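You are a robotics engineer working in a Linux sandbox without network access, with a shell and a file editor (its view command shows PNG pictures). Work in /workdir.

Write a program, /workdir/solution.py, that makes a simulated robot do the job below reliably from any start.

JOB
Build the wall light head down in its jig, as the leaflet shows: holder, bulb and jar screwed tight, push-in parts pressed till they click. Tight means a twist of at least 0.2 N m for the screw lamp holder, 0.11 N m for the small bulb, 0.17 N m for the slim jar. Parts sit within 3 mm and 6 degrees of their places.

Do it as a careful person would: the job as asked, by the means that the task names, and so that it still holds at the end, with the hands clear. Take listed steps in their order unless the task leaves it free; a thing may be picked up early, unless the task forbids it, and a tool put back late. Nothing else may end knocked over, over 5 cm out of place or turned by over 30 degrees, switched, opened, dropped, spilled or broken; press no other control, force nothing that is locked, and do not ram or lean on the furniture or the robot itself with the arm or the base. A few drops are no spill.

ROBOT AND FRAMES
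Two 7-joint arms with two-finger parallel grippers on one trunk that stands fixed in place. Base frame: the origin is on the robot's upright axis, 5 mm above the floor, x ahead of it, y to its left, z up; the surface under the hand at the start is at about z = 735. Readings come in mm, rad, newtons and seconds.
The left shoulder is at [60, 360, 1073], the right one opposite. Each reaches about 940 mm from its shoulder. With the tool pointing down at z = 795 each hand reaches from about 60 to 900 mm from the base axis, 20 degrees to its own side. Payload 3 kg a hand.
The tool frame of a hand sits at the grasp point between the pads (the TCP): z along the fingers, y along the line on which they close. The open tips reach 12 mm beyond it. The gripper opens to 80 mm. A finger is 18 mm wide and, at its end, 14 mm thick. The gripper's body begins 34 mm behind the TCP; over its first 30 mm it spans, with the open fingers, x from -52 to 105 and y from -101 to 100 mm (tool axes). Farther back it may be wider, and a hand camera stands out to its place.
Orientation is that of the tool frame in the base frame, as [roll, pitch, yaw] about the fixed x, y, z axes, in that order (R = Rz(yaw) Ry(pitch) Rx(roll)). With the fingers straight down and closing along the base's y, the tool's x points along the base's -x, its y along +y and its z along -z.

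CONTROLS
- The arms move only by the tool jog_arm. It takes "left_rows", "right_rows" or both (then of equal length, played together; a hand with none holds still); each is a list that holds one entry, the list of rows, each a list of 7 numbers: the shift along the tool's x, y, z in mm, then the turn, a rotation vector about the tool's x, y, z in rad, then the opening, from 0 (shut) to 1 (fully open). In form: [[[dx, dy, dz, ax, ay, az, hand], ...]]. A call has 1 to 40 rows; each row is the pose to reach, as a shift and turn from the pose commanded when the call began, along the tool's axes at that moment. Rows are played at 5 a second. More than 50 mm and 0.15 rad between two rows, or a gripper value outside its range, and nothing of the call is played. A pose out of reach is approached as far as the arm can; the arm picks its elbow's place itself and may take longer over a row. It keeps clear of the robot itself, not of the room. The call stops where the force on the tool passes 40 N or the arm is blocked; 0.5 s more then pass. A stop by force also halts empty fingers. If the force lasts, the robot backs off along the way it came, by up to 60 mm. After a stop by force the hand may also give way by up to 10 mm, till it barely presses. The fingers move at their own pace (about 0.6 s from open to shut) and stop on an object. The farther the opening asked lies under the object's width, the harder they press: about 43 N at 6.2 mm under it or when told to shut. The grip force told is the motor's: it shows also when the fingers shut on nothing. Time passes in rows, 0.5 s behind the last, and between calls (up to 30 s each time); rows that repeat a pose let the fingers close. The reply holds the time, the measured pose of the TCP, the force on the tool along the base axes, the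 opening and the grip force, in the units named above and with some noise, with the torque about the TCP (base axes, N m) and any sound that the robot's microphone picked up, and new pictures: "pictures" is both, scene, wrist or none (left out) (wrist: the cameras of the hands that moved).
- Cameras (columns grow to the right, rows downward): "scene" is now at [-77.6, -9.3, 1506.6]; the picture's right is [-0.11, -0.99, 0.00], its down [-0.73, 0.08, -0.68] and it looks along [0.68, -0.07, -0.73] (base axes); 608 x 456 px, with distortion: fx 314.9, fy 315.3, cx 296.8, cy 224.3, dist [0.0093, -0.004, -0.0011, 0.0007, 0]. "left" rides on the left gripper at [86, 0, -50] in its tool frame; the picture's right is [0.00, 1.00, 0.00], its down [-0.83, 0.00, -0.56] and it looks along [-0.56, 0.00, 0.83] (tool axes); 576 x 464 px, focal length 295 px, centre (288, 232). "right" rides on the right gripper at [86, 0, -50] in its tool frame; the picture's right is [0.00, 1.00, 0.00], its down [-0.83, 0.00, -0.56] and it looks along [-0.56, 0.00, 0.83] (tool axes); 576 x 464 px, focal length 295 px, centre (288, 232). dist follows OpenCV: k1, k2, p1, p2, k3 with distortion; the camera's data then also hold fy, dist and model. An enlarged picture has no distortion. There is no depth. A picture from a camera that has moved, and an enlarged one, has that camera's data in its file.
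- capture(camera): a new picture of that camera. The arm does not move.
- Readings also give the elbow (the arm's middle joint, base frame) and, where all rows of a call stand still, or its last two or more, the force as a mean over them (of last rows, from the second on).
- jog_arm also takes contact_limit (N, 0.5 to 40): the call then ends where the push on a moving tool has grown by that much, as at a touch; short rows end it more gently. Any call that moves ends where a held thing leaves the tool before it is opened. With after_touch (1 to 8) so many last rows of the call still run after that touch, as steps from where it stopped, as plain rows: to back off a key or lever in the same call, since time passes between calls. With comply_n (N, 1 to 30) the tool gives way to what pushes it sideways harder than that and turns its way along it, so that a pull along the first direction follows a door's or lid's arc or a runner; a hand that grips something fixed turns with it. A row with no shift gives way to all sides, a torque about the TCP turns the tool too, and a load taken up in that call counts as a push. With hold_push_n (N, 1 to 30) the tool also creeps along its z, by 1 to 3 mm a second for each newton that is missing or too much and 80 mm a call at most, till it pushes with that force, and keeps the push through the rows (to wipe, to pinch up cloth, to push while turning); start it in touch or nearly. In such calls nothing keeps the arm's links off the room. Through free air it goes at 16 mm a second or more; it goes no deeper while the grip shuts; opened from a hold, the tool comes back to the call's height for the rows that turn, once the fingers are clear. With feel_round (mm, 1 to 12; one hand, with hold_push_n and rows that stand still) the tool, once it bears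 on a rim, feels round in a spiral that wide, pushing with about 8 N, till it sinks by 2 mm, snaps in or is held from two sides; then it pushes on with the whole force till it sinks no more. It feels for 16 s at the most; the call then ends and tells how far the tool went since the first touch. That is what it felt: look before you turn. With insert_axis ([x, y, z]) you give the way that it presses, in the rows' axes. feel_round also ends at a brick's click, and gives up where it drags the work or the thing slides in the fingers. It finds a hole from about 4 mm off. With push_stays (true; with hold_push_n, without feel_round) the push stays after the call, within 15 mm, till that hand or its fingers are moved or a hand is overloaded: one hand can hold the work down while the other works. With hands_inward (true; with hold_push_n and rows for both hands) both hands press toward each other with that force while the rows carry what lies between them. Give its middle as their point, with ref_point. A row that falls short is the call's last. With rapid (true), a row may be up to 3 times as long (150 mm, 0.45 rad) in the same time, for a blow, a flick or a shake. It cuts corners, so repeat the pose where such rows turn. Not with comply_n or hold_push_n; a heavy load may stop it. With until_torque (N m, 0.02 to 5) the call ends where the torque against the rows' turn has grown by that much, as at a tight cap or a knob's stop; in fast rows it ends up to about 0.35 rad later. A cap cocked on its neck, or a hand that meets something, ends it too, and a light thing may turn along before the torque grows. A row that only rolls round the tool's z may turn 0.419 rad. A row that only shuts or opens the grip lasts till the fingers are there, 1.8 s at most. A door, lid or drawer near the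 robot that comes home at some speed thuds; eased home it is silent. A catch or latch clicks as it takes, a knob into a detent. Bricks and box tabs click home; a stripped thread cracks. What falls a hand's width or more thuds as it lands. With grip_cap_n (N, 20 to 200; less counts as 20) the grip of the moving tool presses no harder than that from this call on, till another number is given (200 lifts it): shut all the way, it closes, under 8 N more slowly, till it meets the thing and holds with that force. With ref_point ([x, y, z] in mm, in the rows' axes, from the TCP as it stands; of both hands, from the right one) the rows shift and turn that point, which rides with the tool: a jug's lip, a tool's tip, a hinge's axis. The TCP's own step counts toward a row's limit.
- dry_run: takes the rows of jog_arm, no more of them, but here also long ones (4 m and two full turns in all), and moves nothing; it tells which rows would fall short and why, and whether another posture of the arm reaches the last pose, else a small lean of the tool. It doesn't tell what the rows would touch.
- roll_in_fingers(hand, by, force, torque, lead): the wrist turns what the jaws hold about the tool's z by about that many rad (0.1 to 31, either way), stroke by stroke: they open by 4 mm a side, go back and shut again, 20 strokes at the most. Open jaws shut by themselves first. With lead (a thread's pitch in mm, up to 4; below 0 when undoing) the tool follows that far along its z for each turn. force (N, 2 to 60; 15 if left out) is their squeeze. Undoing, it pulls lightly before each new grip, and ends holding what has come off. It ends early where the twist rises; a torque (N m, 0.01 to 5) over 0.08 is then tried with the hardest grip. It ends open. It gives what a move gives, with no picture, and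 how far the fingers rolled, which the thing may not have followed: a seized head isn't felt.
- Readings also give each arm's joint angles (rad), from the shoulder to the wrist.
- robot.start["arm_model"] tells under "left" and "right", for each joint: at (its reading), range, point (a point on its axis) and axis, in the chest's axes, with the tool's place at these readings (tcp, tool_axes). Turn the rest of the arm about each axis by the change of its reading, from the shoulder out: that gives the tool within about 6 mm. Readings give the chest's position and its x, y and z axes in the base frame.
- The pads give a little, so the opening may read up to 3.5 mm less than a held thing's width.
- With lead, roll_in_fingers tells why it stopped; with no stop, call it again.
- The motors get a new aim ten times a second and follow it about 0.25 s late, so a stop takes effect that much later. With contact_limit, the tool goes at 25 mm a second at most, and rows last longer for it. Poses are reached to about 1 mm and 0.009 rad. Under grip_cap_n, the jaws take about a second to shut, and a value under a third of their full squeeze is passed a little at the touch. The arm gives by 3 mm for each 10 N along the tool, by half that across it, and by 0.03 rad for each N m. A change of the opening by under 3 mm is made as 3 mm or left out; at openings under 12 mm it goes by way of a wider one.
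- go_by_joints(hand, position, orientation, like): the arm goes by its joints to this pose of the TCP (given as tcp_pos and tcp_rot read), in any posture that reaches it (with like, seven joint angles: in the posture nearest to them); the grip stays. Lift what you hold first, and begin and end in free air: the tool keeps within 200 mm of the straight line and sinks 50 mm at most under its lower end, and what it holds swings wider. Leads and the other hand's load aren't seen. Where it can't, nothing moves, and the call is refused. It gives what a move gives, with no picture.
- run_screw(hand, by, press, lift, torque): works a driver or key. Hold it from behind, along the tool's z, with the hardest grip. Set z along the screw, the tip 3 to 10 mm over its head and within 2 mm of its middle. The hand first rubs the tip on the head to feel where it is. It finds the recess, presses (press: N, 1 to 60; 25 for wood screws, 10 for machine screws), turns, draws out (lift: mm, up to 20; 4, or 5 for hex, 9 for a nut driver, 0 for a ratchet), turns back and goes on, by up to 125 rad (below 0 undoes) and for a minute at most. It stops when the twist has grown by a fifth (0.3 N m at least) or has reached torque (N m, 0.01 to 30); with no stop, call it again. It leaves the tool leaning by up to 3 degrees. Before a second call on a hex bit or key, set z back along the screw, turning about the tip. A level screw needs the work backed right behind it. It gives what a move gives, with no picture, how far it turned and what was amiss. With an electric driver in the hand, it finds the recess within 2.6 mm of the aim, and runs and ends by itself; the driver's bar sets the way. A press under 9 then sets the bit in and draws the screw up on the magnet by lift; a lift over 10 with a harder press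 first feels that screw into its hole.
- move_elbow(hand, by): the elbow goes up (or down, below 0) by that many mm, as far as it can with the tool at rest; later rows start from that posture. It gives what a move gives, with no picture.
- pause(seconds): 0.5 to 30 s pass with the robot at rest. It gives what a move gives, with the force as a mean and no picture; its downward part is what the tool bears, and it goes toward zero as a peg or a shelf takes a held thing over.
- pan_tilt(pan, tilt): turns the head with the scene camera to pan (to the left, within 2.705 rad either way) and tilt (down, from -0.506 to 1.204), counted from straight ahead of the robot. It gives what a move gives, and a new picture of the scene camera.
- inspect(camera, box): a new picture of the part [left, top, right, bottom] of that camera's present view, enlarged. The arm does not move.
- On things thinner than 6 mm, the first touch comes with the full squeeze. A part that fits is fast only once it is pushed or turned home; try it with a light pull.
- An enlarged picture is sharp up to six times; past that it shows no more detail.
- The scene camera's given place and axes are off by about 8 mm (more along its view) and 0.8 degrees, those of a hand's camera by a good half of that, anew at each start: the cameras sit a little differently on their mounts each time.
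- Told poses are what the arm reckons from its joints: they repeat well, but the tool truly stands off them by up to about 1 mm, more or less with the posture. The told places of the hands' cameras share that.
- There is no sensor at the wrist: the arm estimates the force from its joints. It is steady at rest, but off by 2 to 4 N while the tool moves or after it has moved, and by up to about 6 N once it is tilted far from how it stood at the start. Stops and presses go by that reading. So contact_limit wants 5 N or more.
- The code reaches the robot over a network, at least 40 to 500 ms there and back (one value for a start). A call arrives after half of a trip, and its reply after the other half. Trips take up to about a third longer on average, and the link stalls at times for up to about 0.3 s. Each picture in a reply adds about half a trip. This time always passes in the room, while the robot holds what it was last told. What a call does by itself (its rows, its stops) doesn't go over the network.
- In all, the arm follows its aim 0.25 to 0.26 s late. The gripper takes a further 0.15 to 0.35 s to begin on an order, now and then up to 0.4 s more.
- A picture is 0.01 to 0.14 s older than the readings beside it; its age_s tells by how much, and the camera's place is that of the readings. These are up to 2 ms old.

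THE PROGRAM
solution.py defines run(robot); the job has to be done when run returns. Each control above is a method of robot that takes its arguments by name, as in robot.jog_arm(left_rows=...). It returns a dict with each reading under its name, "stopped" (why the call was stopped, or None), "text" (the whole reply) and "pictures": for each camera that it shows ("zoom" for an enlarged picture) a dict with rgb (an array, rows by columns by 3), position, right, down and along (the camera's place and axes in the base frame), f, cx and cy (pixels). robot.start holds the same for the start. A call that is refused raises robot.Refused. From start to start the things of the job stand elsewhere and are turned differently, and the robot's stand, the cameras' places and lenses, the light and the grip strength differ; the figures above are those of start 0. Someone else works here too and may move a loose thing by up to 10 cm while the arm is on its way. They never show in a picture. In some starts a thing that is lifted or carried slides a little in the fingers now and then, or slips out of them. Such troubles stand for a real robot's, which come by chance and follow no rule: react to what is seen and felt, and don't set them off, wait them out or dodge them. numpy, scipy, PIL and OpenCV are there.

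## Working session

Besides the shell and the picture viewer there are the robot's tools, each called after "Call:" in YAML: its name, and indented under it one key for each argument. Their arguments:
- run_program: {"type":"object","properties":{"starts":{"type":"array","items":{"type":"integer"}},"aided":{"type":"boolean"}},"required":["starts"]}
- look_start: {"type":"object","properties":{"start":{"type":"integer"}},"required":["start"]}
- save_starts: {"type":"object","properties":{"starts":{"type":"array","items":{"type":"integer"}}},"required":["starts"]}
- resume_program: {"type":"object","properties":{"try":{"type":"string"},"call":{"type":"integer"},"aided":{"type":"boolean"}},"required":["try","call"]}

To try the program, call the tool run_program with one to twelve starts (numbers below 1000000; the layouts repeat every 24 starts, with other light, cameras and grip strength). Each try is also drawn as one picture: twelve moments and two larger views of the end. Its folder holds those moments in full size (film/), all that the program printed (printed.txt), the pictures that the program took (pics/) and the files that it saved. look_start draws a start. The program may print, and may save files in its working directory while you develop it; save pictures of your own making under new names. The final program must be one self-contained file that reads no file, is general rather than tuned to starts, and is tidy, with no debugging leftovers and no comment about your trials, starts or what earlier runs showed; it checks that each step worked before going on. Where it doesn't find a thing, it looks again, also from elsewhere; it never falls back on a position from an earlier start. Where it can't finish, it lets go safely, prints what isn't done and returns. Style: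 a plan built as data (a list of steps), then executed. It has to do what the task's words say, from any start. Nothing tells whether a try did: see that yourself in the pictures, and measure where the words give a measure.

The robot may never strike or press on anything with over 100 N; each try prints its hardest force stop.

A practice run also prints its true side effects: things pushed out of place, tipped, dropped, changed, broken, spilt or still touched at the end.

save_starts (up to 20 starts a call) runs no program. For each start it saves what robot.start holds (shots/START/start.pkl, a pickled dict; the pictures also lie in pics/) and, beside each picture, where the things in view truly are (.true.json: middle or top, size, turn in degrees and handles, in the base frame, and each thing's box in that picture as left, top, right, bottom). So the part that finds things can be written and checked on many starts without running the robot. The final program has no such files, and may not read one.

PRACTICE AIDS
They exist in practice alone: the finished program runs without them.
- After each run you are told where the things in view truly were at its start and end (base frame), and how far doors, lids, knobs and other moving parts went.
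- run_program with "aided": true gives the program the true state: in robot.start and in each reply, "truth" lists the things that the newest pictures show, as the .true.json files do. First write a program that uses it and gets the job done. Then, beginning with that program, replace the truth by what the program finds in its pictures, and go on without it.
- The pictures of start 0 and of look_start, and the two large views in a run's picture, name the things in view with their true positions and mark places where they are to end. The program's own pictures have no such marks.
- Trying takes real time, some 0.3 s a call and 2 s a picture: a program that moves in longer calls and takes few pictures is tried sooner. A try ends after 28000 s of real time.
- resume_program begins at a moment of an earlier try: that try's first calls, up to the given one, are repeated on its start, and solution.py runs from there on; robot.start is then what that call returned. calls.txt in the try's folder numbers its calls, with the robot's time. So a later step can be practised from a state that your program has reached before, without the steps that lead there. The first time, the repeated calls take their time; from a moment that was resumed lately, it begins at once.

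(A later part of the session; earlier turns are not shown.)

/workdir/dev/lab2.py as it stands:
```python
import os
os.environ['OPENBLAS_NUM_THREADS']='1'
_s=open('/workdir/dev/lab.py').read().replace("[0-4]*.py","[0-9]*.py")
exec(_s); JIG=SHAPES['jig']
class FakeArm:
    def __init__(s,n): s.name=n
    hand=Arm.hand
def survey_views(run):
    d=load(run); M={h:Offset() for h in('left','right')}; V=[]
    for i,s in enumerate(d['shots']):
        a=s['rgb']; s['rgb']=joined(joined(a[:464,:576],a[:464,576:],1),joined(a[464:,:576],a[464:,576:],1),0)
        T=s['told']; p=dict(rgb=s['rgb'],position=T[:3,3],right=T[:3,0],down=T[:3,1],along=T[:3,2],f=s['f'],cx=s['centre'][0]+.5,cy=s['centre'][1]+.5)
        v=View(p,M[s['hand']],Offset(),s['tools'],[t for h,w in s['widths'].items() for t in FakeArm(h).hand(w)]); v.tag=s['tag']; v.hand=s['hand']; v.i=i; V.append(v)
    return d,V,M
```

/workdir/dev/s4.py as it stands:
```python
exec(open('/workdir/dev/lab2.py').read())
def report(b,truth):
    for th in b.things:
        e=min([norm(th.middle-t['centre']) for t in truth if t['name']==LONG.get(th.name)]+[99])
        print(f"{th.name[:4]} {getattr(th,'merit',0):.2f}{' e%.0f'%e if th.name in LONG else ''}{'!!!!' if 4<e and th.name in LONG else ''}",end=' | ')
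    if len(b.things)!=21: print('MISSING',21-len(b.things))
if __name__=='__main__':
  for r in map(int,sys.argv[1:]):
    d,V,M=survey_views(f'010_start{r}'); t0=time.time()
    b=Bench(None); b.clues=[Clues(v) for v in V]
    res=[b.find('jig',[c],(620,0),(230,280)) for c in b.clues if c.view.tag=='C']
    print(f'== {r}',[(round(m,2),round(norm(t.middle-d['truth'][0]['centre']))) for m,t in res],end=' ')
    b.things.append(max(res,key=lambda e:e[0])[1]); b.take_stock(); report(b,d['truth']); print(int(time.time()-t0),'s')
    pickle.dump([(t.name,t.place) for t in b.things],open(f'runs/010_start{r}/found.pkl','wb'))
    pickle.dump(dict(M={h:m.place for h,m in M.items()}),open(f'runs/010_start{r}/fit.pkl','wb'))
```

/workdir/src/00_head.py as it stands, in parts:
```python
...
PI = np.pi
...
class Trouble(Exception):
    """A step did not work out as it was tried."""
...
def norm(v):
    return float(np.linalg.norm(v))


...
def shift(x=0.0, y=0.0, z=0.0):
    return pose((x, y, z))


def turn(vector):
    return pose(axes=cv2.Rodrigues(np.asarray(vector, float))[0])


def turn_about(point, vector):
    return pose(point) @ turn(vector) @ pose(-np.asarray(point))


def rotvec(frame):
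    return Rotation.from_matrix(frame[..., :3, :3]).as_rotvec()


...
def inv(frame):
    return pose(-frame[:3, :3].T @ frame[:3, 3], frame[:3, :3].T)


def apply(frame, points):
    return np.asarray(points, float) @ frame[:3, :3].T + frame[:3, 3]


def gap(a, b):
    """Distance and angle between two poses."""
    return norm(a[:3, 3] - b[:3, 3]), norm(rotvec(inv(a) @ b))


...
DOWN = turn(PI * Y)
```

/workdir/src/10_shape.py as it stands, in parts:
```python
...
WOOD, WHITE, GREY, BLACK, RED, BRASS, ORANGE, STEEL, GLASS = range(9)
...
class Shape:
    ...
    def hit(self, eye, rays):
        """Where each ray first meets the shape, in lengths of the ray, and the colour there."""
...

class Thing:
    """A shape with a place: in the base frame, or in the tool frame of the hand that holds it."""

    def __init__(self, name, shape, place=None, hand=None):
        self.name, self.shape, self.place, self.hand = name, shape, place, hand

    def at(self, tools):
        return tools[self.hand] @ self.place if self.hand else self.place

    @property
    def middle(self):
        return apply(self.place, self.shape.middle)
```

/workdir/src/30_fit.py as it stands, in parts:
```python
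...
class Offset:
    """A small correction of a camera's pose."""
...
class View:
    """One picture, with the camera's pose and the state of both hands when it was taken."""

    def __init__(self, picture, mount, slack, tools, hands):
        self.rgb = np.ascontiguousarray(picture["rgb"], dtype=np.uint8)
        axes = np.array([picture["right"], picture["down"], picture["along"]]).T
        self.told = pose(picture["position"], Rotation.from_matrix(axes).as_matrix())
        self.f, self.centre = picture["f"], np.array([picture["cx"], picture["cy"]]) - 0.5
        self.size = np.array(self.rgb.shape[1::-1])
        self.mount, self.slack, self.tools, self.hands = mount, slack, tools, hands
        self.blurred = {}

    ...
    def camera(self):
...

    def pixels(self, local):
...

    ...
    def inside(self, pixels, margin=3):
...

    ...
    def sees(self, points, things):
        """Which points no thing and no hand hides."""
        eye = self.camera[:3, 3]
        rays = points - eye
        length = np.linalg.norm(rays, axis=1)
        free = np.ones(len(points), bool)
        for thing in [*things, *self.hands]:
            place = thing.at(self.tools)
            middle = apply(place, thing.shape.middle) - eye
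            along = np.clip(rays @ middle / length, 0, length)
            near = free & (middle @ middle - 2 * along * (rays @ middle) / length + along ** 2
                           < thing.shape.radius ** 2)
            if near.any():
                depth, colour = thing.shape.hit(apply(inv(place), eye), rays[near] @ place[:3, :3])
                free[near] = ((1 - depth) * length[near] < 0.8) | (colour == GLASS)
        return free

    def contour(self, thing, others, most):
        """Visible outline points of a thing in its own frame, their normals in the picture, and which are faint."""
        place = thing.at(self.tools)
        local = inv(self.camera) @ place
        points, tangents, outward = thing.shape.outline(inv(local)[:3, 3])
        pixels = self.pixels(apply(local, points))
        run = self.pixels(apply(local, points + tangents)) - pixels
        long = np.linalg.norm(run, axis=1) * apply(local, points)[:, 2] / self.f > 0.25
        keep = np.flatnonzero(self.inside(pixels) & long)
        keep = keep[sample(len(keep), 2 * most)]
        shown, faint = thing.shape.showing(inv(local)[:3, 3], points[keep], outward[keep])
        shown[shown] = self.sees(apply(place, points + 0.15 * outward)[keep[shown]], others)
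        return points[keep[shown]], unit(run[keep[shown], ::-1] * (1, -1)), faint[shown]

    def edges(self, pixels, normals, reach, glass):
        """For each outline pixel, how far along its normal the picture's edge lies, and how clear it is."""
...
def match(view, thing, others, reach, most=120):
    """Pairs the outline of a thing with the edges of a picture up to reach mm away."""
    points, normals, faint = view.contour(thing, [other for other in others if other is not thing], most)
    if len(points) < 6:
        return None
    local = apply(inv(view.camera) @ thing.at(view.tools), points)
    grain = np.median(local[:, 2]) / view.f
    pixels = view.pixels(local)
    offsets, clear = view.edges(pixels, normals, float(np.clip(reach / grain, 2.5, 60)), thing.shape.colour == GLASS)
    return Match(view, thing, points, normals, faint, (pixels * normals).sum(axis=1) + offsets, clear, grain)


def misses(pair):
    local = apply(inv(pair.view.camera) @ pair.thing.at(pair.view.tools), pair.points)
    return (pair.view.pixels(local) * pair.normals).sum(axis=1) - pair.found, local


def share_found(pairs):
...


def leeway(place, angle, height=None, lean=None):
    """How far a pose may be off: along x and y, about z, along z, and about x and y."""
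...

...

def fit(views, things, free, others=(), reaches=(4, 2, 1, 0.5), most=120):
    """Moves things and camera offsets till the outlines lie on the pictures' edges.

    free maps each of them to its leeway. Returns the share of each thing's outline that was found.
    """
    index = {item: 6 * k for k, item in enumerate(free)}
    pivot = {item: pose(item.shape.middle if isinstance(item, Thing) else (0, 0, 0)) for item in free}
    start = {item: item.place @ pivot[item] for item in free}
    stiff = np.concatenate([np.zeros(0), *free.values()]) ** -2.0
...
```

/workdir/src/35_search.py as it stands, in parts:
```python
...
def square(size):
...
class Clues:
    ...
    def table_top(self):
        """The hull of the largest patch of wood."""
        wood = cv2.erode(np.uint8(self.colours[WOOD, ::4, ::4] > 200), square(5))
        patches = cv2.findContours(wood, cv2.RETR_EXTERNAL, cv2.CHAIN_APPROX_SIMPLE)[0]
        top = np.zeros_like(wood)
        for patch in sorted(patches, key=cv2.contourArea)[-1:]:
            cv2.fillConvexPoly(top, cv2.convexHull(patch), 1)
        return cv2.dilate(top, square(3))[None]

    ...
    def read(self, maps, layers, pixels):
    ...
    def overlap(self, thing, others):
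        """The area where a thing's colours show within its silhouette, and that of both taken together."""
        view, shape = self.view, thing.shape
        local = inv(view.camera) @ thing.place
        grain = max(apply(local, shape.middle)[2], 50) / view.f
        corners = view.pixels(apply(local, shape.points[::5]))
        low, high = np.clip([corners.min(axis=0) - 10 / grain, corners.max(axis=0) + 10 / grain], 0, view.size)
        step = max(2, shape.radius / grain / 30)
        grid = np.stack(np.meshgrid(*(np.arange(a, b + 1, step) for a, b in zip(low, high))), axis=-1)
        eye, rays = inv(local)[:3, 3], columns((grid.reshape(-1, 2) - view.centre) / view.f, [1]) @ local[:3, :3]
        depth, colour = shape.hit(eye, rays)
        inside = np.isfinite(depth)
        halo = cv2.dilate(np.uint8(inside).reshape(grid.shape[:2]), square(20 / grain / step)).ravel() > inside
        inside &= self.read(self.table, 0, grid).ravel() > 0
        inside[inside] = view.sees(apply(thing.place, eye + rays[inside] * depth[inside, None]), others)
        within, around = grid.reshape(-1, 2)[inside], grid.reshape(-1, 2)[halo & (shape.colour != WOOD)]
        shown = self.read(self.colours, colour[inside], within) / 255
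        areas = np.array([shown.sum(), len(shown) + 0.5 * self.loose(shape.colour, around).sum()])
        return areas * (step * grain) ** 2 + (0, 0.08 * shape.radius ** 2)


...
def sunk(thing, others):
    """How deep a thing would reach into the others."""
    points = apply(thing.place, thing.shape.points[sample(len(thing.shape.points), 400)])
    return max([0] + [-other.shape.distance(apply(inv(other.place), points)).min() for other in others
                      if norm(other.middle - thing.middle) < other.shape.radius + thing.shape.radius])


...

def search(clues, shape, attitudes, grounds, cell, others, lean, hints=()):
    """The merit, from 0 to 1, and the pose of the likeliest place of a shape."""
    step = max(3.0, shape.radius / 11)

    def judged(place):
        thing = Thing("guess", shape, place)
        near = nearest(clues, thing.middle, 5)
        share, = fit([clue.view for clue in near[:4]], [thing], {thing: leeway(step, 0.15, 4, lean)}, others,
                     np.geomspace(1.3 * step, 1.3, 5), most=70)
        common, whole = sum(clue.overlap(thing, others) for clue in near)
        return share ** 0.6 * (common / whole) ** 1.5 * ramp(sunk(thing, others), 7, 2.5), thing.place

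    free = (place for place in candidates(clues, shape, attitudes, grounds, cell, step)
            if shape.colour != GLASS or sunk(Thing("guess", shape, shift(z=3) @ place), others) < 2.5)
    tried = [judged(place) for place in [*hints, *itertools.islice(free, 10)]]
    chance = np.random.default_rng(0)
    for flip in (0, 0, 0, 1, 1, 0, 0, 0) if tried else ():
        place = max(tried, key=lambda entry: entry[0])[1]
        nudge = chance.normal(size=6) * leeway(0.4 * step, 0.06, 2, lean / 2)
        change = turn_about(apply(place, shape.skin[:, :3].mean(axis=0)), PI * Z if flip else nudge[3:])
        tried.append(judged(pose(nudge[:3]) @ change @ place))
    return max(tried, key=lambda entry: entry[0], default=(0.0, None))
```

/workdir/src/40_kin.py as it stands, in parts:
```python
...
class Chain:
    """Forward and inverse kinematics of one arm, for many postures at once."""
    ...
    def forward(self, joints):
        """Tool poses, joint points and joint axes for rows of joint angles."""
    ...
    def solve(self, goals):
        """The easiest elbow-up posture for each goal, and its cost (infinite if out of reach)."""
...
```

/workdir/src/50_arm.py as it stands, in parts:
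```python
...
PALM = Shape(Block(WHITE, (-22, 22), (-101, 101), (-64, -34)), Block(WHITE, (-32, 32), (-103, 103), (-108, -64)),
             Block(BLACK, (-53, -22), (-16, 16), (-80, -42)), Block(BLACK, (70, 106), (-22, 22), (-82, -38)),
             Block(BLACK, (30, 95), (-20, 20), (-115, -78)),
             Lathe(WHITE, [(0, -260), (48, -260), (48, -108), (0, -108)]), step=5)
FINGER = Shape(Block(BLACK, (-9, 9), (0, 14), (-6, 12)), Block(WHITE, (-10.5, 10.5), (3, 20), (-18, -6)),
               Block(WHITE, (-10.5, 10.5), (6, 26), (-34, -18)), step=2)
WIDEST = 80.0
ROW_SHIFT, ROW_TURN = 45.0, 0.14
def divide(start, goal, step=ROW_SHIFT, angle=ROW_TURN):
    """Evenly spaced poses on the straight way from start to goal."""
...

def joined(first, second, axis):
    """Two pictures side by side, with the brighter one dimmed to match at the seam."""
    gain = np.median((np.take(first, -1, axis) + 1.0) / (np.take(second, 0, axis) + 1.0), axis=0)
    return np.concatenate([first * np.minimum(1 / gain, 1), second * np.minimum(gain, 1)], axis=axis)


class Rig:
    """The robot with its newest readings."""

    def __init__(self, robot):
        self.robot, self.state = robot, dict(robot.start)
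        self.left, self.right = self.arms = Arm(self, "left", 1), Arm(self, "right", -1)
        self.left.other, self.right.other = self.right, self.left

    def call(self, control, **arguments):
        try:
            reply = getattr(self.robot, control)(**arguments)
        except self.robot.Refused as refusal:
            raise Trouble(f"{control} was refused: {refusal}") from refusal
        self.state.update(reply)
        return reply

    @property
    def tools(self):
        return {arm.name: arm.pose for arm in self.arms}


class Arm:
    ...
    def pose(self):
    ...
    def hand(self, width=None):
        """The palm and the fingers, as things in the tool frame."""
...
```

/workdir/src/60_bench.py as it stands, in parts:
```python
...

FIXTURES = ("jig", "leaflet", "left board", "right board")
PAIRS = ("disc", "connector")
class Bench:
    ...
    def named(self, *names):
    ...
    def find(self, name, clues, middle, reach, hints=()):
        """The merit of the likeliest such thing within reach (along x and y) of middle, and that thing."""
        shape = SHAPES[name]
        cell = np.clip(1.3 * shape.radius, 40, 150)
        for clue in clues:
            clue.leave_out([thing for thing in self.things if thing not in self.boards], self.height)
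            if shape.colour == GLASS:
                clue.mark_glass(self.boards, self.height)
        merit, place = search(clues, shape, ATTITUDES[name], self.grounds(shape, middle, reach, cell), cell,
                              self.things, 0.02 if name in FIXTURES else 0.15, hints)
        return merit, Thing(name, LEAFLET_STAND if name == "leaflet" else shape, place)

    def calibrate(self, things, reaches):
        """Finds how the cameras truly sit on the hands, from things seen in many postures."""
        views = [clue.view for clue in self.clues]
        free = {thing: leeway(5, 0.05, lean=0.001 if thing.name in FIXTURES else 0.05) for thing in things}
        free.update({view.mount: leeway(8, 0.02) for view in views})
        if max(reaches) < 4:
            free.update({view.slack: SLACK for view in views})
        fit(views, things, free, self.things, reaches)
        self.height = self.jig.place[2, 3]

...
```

View /workdir/v/a.png

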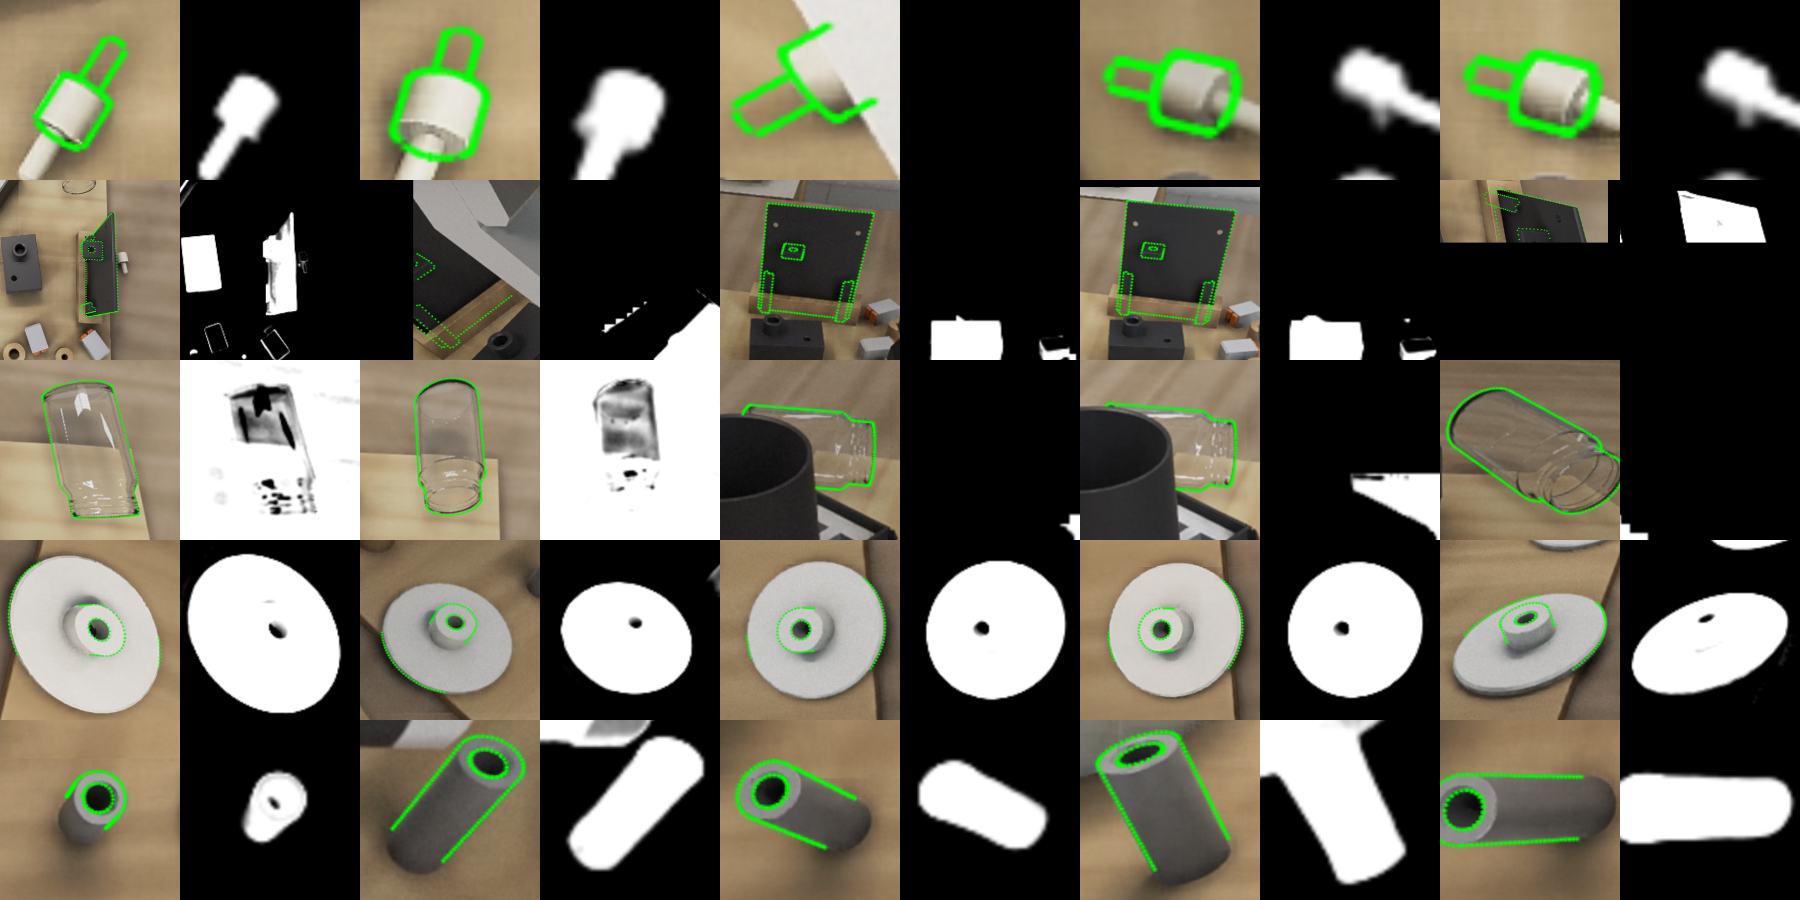

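```bash
cd /workdir && python3 - <<'E'
s=open('/workdir/src/35_search.py').read()
a=s.index('        """The hull of the largest patch'); b=s.index("        return cv2.dilate(top")
s=s[:a]+'''        """The hull of the large patches of wood."""
        wood = cv2.erode(np.uint8(self.colours[WOOD, ::4, ::4] > 200), square(3))
        patches = cv2.findContours(wood, cv2.RETR_EXTERNAL, cv2.CHAIN_APPROX_SIMPLE)[0]
        large = [patch for patch in patches if cv2.contourArea(patch) > 0.02 * wood.size]
        top = np.zeros_like(wood)
        if large:
            cv2.fillConvexPoly(top, cv2.convexHull(np.vstack(large)), 1)
'''+s[b:]
s=s.replace("others, lean, hints=()):","others, play, hints=()):").replace('''the pose of the likeliest place of a shape."""''','''the pose of the likeliest place of a shape; play is its leeway."""''')
s=s.replace("def judged(place):","def judged(place, reach):").replace("{thing: leeway(step, 0.15, 4, lean)}","{thing: play}").replace("np.geomspace(1.3 * step, 1.3, 5)","np.geomspace(reach, 1.3, 5)")
s=s.replace("[judged(place) for place","[judged(place, 1.3 * step) for place")
s=s.replace("chance.normal(size=6) * leeway(0.4 * step, 0.06, 2, lean / 2)","chance.normal(size=6) * np.minimum(play, leeway(1.5, 2.5 / shape.radius))")
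s=s.replace("tried.append(judged(pose(nudge[:3]) @ change @ place))","tried.append(judged(pose(nudge[:3]) @ change @ place, 3 + 0.4 * step))")
s=s.replace("for flip in (0, 0, 0, 1, 1, 0, 0, 0) if tried else ():","centre = shape.skin[:, :3].mean(axis=0)\n    for pivot in (None, None, None, centre, shape.middle, None, None, None) if tried else ():")
s=s.replace("        change = turn_about(apply(place, shape.skin[:, :3].mean(axis=0)), PI * Z if flip else nudge[3:])\n","        change = turn_about(apply(place, centre), nudge[3:]) if pivot is None else turn_about(apply(place, pivot), PI * Z)\n")
open('/workdir/src/35_search.py','w').write(s)
s=open('/workdir/src/60_bench.py').read()
s=s.replace('''FIXTURES = ("jig", "leaflet", "left board", "right board")''','''FIXTURES = {"jig": leeway(10, 0.15, 5, 0.001), "leaflet": leeway(15, 0.15, 4, 0.03),
            "left board": leeway(15, 0.15, 0.05, 0.0003), "right board": leeway(15, 0.15, 0.05, 0.0003)}
LOOSE = leeway(4, 0.15)''')
s=s.replace("0.02 if name in FIXTURES else 0.15","FIXTURES.get(name, LOOSE)").replace("leeway(5, 0.05, lean=0.001 if thing.name in FIXTURES else 0.05)","FIXTURES.get(thing.name, LOOSE)")
open('/workdir/src/60_bench.py','w').write(s)
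s=open('/workdir/dev/s4.py').read()
s=s.replace("    if len(b.things)!=21","""    try: print('boards',np.round([norm((b.named(x)[0].place-b.named(y)[0].place)[:3,3]) for x,y in(('hood','left board'),('plate','right board'))],1),end=' ')
    except Exception: pass
    if len(b.things)!=21""")
s=s.replace('''        print(f"{th.name[:4]}''','''        if getattr(th,'merit',1)<0.5 or (e>2.5 and th.name in LONG): print(f"{th.name[:4]}''')
open('/workdir/dev/s4.py','w').write(s)
E
(python3 dev/s4.py 0 1 2 3 4 5 > /tmp/o1 2>&1 &  python3 dev/s4.py 6 7 8 9 10 11 > /tmp/o2 2>&1; wait); cat /tmp/o1 /tmp/o2 | sed 's/np.float64//g'
```

```text
Still running in the background as job /tmp/bash_jobs.1000/8a006eb6b7a2 (pid 2629).
```

```bash
sleep 45; cat /tmp/o1 /tmp/o2 | sed 's/np.float64//g'
```

```text
== 0 [((0.63), 5), ((0.57), 1)] left 0.47 | righ 0.48 | boards [2.2 0.7] 96 s
== 1 [((0.67), 5), ((0.67), 8)] slee 0.42 e1 | pin 0.43 | boards [1.8 0.7] 97 s
== 2 [((0.65), 7), ((0.67), 9)] left 0.47 | righ 0.32 | plat 0.29 e24!!!! | bulb 0.42 e0 | pin 0.37 | jar 0.37 e1 | boards [  2.1 445.9] 98 s
== 3 [((0.69), 15), ((0.65), 2)] righ 0.49 | conn 0.46 e1 | pin 0.47 | boards [1.9 0.7] 106 s
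== 4 [((0.67), 7), ((0.7), 3)] leaf 0.48 | hood 0.67 e3 | left 0.36 | cove 0.49 e1 | hold 0.48 e2 | pin 0.45 | boards [2.1 1.3] 99 s
== 5 [((0.66), 10), ((0.59), 6)] jig 0.00 e3 | leaf 0.39 | left 0.42 | righ 0.43 | boards [2.1 1.6] 80 s
== 6 [((0.62), 9), ((0.64), 7)] left 0.43 | righ 0.34 | plat 0.50 e1 | lid 0.49 e2 | bulb 0.49 e1 | conn 0.45 e1 | boards [732.3 794. ] 99 s
== 7 [((0.61), 7), ((0.61), 5)] leaf 0.47 | left 0.47 | lid 0.55 e4!!!! | bulb 0.44 e1 | boards [742.    0.8] 85 s
== 8 [((0.7), 13), ((0.41), 5)] leaf 0.47 | left 0.43 | righ 0.44 | plat 0.45 e1 | grom 0.42 | boards [2.1 1.1] 84 s
== 9 [((0.7), 6), ((0.61), 7)] left 0.46 | righ 0.49 | pin 0.44 | boards [2.2 0.9] 103 s
== 10 [((0.7), 5), ((0.6), 15)] leaf 0.45 | left 0.41 | conn 0.49 e1 | conn 0.48 e2 | pin 0.40 | jar 0.43 e2 | boards [2.  0.8] 106 s
== 11 [((0.55), 3), ((0.54), 10)] left 0.38 | righ 0.41 | disc 0.42 e1 | conn 0.46 e0 | conn 0.43 e1 | jar 0.36 e1 | boards [733.7 429. ] 85 s
```

```bash
cd /workdir && python3 - <<'E'
s=open('/workdir/src/10_shape.py').read()
a=s.index("class Thing:")
s=s[:a]+'''class Thing:
    """A shape with a place."""

    def __init__(self, name, shape, place):
        self.name, self.shape, self.place = name, shape, place

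    @property
    def middle(self):
        return apply(self.place, self.shape.middle)

    def at(self, place):
        return Thing(self.name, self.shape, place)

    def distance(self, points, far):
        """The least distance of points from the thing, or far if it is more than that."""
        points = apply(inv(self.place), points)
        near = ((points > self.shape.low - far) & (points < self.shape.high + far)).all(axis=1)
        return min(far, self.shape.distance(points[near]).min()) if near.any() else far


def room_between(things, others, far):
    """The least distance between two sets of things, or far if it is more than that."""
    for thing, other in itertools.product(things, others):
        if far > -3 and norm(thing.middle - other.middle) < thing.shape.radius + other.shape.radius + far:
            for a, b in ((thing, other), (other, thing)):
                far = min(far, a.distance(apply(b.place, b.shape.points), max(far, 0)))
    return far


def in_sight(eye, points, things):
    """Which points no thing hides from the eye."""
    rays = points - eye
    length = np.linalg.norm(rays, axis=1)
    free = np.ones(len(points), bool)
    for thing in things:
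        middle = thing.middle - eye
        along = np.clip(rays @ middle / length, 0, length)
        near = free & (middle @ middle - 2 * along * (rays @ middle) / length + along ** 2 < thing.shape.radius ** 2)
        if near.any() and thing.shape.colour != GLASS:
            depth = thing.shape.hit(apply(inv(thing.place), eye), rays[near] @ thing.place[:3, :3])[0]
            free[near] = (1 - depth) * length[near] < 1.2
    return free
'''
open('/workdir/src/10_shape.py','w').write(s)

s=open('/workdir/src/30_fit.py').read()
s=s.replace('''"""One picture, with the camera's pose and the state of both hands when it was taken."""''','''"""One picture, with the camera's pose and the hands where they stood when it was taken."""''')
s=s.replace("slack, tools, hands):","slack, hands):").replace("self.mount, self.slack, self.tools, self.hands = mount, slack, tools, hands","self.mount, self.slack, self.hands = mount, slack, hands")
a=s.index("        eye = self.camera[:3, 3]\n        rays = points - eye"); b=s.index("    def contour(")
s=s[:a]+"        return in_sight(self.camera[:3, 3], points, [*things, *self.hands])\n\n"+s[b:]
s=s.replace("        place = thing.at(self.tools)\n        local = inv(self.camera) @ place\n","        local = inv(self.camera) @ thing.place\n").replace("self.sees(apply(place,","self.sees(apply(thing.place,")
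s=s.replace("thing.at(view.tools)","thing.place").replace("pair.thing.at(pair.view.tools)","pair.thing.place")
a=s.index("def fit(")
s=s[:a]+'''def members(item):
    return item if isinstance(item, tuple) else (item,)


def sensitivities(pair, local, items):
    """How the misses of a match change with a shift and a turn of each item."""
    push = np.column_stack([pair.normals, -(pair.normals * local[:, :2]).sum(axis=1) / local[:, 2]])
    push *= pair.view.f / local[:, 2:]
    jacobian = np.zeros((len(push), len(items), 6))
    for k, item in enumerate(items):
        if item in (pair.view.mount, pair.view.slack):
            jacobian[:, k] = -np.hstack([push, np.cross(local, push)])
        elif pair.thing in members(item):
            way = push @ pair.view.camera[:3, :3].T
            jacobian[:, k] = np.hstack([way, np.cross(apply(pair.thing.place, pair.points) - members(item)[0].middle, way)])
    return jacobian.reshape(len(push), -1)


def fit(views, things, free, others=(), reaches=(4, 2, 1, 0.5), most=120):
    """Moves things and cameras till the outlines lie on the pictures' edges.

    free maps each camera offset, thing, or tuple of things that move as one, to its leeway.
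    Returns the share of each thing's outline that was found.
    """
    stiff = np.concatenate([np.zeros(0), *free.values()]) ** -2.0
    moved = np.zeros(len(stiff))
    others = list(dict.fromkeys([*things, *others]))
    for reach in reaches:
        pairs = [match(view, thing, others, reach, most) for view in views for thing in things]
        pairs = [pair for pair in pairs if pair]
        for width in (0.6, 0.35, 0.2) if free else ():
            normal, pull = np.diag(stiff), stiff * moved
            for pair in pairs:
                miss, local = misses(pair)
                jacobian = sensitivities(pair, local, free)
                sigma = max(0.6, width * reach / pair.grain)
                weight = pair.clear / (1 + (miss / sigma) ** 2 / 2) ** 2 / (1.5 + 0.5 * sigma) ** 2
                normal += jacobian.T @ (jacobian * weight[:, None])
                pull += jacobian.T @ (weight * miss)
            steps = -np.linalg.solve(normal, pull)
            moved += steps
            for item, step in zip(free, steps.reshape(-1, 6)):
                if isinstance(item, Offset):
                    item.place = item.place @ pose(step[:3], turn(step[3:]))
                    continue
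                change = pose(step[:3]) @ turn_about(members(item)[0].middle, step[3:])
                for thing in members(item):
                    thing.place = change @ thing.place
    return [share_found([pair for pair in pairs if pair.thing is thing]) for thing in things]
'''
open('/workdir/src/30_fit.py','w').write(s)

s=open('/workdir/src/35_search.py').read()
s=s.replace('''    return max([0] + [-other.shape.distance(apply(inv(other.place), points)).min() for other in others
                      if norm(other.middle - thing.middle) < other.shape.radius + thing.shape.radius])''','''    return -min([other.distance(points, 0) for other in others], default=0)''')
open('/workdir/src/35_search.py','w').write(s)

s=open('/workdir/src/50_arm.py').read()
a=s.index("class Rig:")
s=s[:a]+'''def hand_at(tool, width):
    aside = shift(y=width / 2)
    return [Thing("finger", FINGER, tool @ aside), Thing("finger", FINGER, tool @ turn(PI * Z) @ aside),
            Thing("palm", PALM, tool)]


class Rig:
    """The robot with its newest readings."""

    def __init__(self, robot):
        self.robot, self.state = robot, dict(robot.start)
        self.left, self.right = self.arms = Arm(self, "left", 1), Arm(self, "right", -1)
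        self.left.other, self.right.other = self.right, self.left
        self.clicks = 0

    def call(self, control, **arguments):
        try:
            reply = getattr(self.robot, control)(**arguments)
        except self.robot.Refused as refusal:
            raise Trouble(f"{control} was refused: {refusal}") from refusal
        holds = {arm: inv(arm.pose) @ arm.held.place for arm in self.arms if arm.held}
        self.state.update(reply)
        for arm, hold in holds.items():
            arm.held.place = arm.pose @ hold
        self.clicks += "click" in reply["text"]
        return reply


class Arm:
    """One arm with its gripper and its camera."""

    def __init__(self, rig, name, side):
        self.rig, self.name, self.side = rig, name, side
        chest = pose(rig.state["chest position"], Rotation.from_matrix(np.array(rig.state["chest axes"]).T).as_matrix())
        self.chain = Chain(rig.state["arm_model"][name], chest)
        self.opening, self.other, self.held, self.mount = WIDEST, None, None, Offset()
        self.first = View(rig.state["pictures"][name], self.mount, Offset(), [])
        self.told = inv(self.pose) @ self.first.told

    def read(self, key):
        return np.array(self.rig.state[f"{self.name}_{key}"], float)

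    @property
    def pose(self):
        return pose(self.read("tcp_pos"), Rotation.from_euler("xyz", self.read("tcp_rot")).as_matrix())

    @property
    def joints(self):
        return self.read("joint angles")

    @property
    def width(self):
        return float(self.read("grip_width"))

    def load(self, tool):
        """The hand and what it holds, with the tool at the given pose."""
        carried = [self.held.at(tool @ inv(self.pose) @ self.held.place)] if self.held else []
        return hand_at(tool, max(self.width, self.opening)) + carried

    def forearm(self, tool, joints):
        """Points along the middle of the arm, from the elbow to the hand."""
        (own,), (points,), _ = self.chain.forward(joints)
        line = np.vstack([np.linspace(points[3], points[5], 8), apply(own, -210 * Z)])
        return line + (tool - own)[:3, 3]

    def aimed(self, eye, bearing, tilt):
        """The tool pose that puts the camera at eye, facing the bearing; tilt makes it look more steeply down."""
        axes = turn(bearing * Z) @ turn(tilt * Y) @ DOWN
        return pose(eye - axes[:3, :3] @ self.told[:3, 3], axes)

    def play(self, poses, **options):
        """Moves through the poses; returns the last reply."""
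        for first in range(0, len(poses), 40):
            steps = [inv(self.pose) @ goal for goal in poses[first:first + 40]]
            rows = [[*step[:3, 3].tolist(), *rotvec(step).tolist(), float(self.opening / WIDEST)] for step in steps]
            reply = self.rig.call("jog_arm", **{f"{self.name}_rows": [rows]}, **options)
            if reply["stopped"]:
                break
        return reply

    def follow(self, poses, **options):
        reply = self.play(poses, **options)
        if reply["stopped"] or (np.array(gap(self.pose, poses[-1])) > (15, 0.1)).any():
            raise Trouble(f"the {self.name} hand fell short: {reply['stopped']}")

    def line(self, goal, step=20):
        self.follow(divide(self.pose, goal, step))

    def settle(self, goal):
        """Goes to a pose nearby and takes out what the joints' friction leaves over."""
        for _ in range(4):
            self.line(goal, 10)
            if (np.array(gap(self.pose, goal)) < (0.35, 0.006)).all():
                break

    def probe(self, goal, force=7, step=4):
        """Moves towards goal till something is touched; returns how far it still is."""
        self.play(divide(self.pose, goal, step), contact_limit=force)
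        return gap(self.pose, goal)[0]

    def grip(self, opening):
        self.opening = min(opening, WIDEST)
        self.play([self.pose] * 3)

    def sweep(self, goal):
        """Poses and postures on a straight line to goal, turning the way round that the joints allow."""
        joints, cost = self.chain.solve(goal)
        if np.isinf(cost[0]):
            raise Trouble(f"the {self.name} hand cannot reach there")
        count = max(gap(self.pose, goal)[0] / 25, np.abs(joints - self.joints).max() / 0.2)
        shares = np.linspace(0, 1, int(count) + 2)[:, None]
        postures = self.joints + shares * (joints - self.joints)
        poses = self.chain.forward(postures)[0]
        poses[:, :3, 3] = self.pose[:3, 3] + shares * (goal - self.pose)[:3, 3]
        poses[0], poses[-1] = self.pose, goal
        return poses, postures

    def view(self, picture, slack):
        return View(picture, self.mount, slack, [part for arm in self.rig.arms for part in hand_at(arm.pose, arm.width)])

    def enlarge(self, box):
        return self.rig.call("inspect", camera=self.name, box=[int(edge) for edge in box])["pictures"]["zoom"]

    def overview(self):
        """All that the camera sees, put together from four enlarged quarters."""
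        half = self.first.size // 2
        tiles = [[self.enlarge([*half * (i, j), *half * (i + 1, j + 1)]) for i in (0, 1)] for j in (0, 1)]
        upper, lower = (joined(left["rgb"], right["rgb"], 1) for left, right in tiles)
        return self.view({**tiles[0][0], "rgb": joined(upper, lower, 0)}, Offset())

    def close_ups(self, *balls):
        """Enlarged pictures of those balls, each a middle and a radius, that lie in the camera's field."""
        views, slack, size = [], Offset(), self.first.size
        for point, radius in balls:
            local = apply(inv(self.pose @ self.told @ self.mount.place), point)
            half = size * np.clip(self.first.f * radius * norm(local) / max(local[2], 1) ** 2 / size[1], 1 / 11.5, 0.5)
            if local[2] > 20 and self.first.inside(self.first.pixels(local), -half[1] / 2):
                middle = np.clip(self.first.pixels(local), half, size - half)
                views.append(self.view(self.enlarge([*middle - half, *middle + half]), slack))
        return views
'''
s=s.replace('''def joined(''','''def paced(poses, pace):
    """As few rows as trace the way through the poses, at a share of the greatest speed."""
    fine = [step for a, b in zip(poses, poses[1:]) for step in divide(a, b, 5, 0.02)]
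    rows = [poses[0]]
    for here, ahead in zip(fine, fine[1:]):
        if (np.divide(gap(rows[-1], ahead), (pace * ROW_SHIFT, ROW_TURN)) > 1).any():
            rows.append(here)
    return rows[1:] + fine[-1:] * 2


def joined(''')
open('/workdir/src/50_arm.py','w').write(s)
E
cat src/60_bench.py | sed -n 45,90p
```

```text
        return np.array(frames)

    def find(self, name, clues, middle, reach, hints=()):
        """The merit of the likeliest such thing within reach (along x and y) of middle, and that thing."""
        shape = SHAPES[name]
        cell = np.clip(1.3 * shape.radius, 40, 150)
        for clue in clues:
            clue.leave_out([thing for thing in self.things if thing not in self.boards], self.height)
            if shape.colour == GLASS:
                clue.mark_glass(self.boards, self.height)
        merit, place = search(clues, shape, ATTITUDES[name], self.grounds(shape, middle, reach, cell), cell,
                              self.things, FIXTURES.get(name, LOOSE), hints)
        return merit, Thing(name, LEAFLET_STAND if name == "leaflet" else shape, place)

    def calibrate(self, things, reaches):
        """Finds how the cameras truly sit on the hands, from things seen in many postures."""
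        views = [clue.view for clue in self.clues]
        free = {thing: FIXTURES.get(thing.name, LOOSE) for thing in things}
        free.update({view.mount: leeway(8, 0.02) for view in views})
        if max(reaches) < 4:
            free.update({view.slack: SLACK for view in views})
        fit(views, things, free, self.things, reaches)
        self.height = self.jig.place[2, 3]

    def take_stock(self):
        """Finds everything round the jig in the overviews."""
        self.calibrate([self.jig], (16, 12, 9, 7, 5, 4, 3, 2))
        self.calibrate([self.jig], (2, 1.5, 1))
        middle = self.jig.middle
        for name in list(ATTITUDES)[1:]:
            for _ in range(2 if name in PAIRS else 1):
                hints = [board.place for board in self.boards if name == "plate"]
                area = (middle + 300 * X, (150, 220)) if name == "leaflet" else (middle - 30 * X, (300, 540))
                merit, thing = self.find(name, self.clues, *area, hints)
                thing.merit = merit
                if merit > 0.15:
                    self.things.append(thing)
            if name == "disc":
                self.calibrate(self.named("jig", "hood", "pipe", "plate", "disc"), (3, 2, 1.5, 1))
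```

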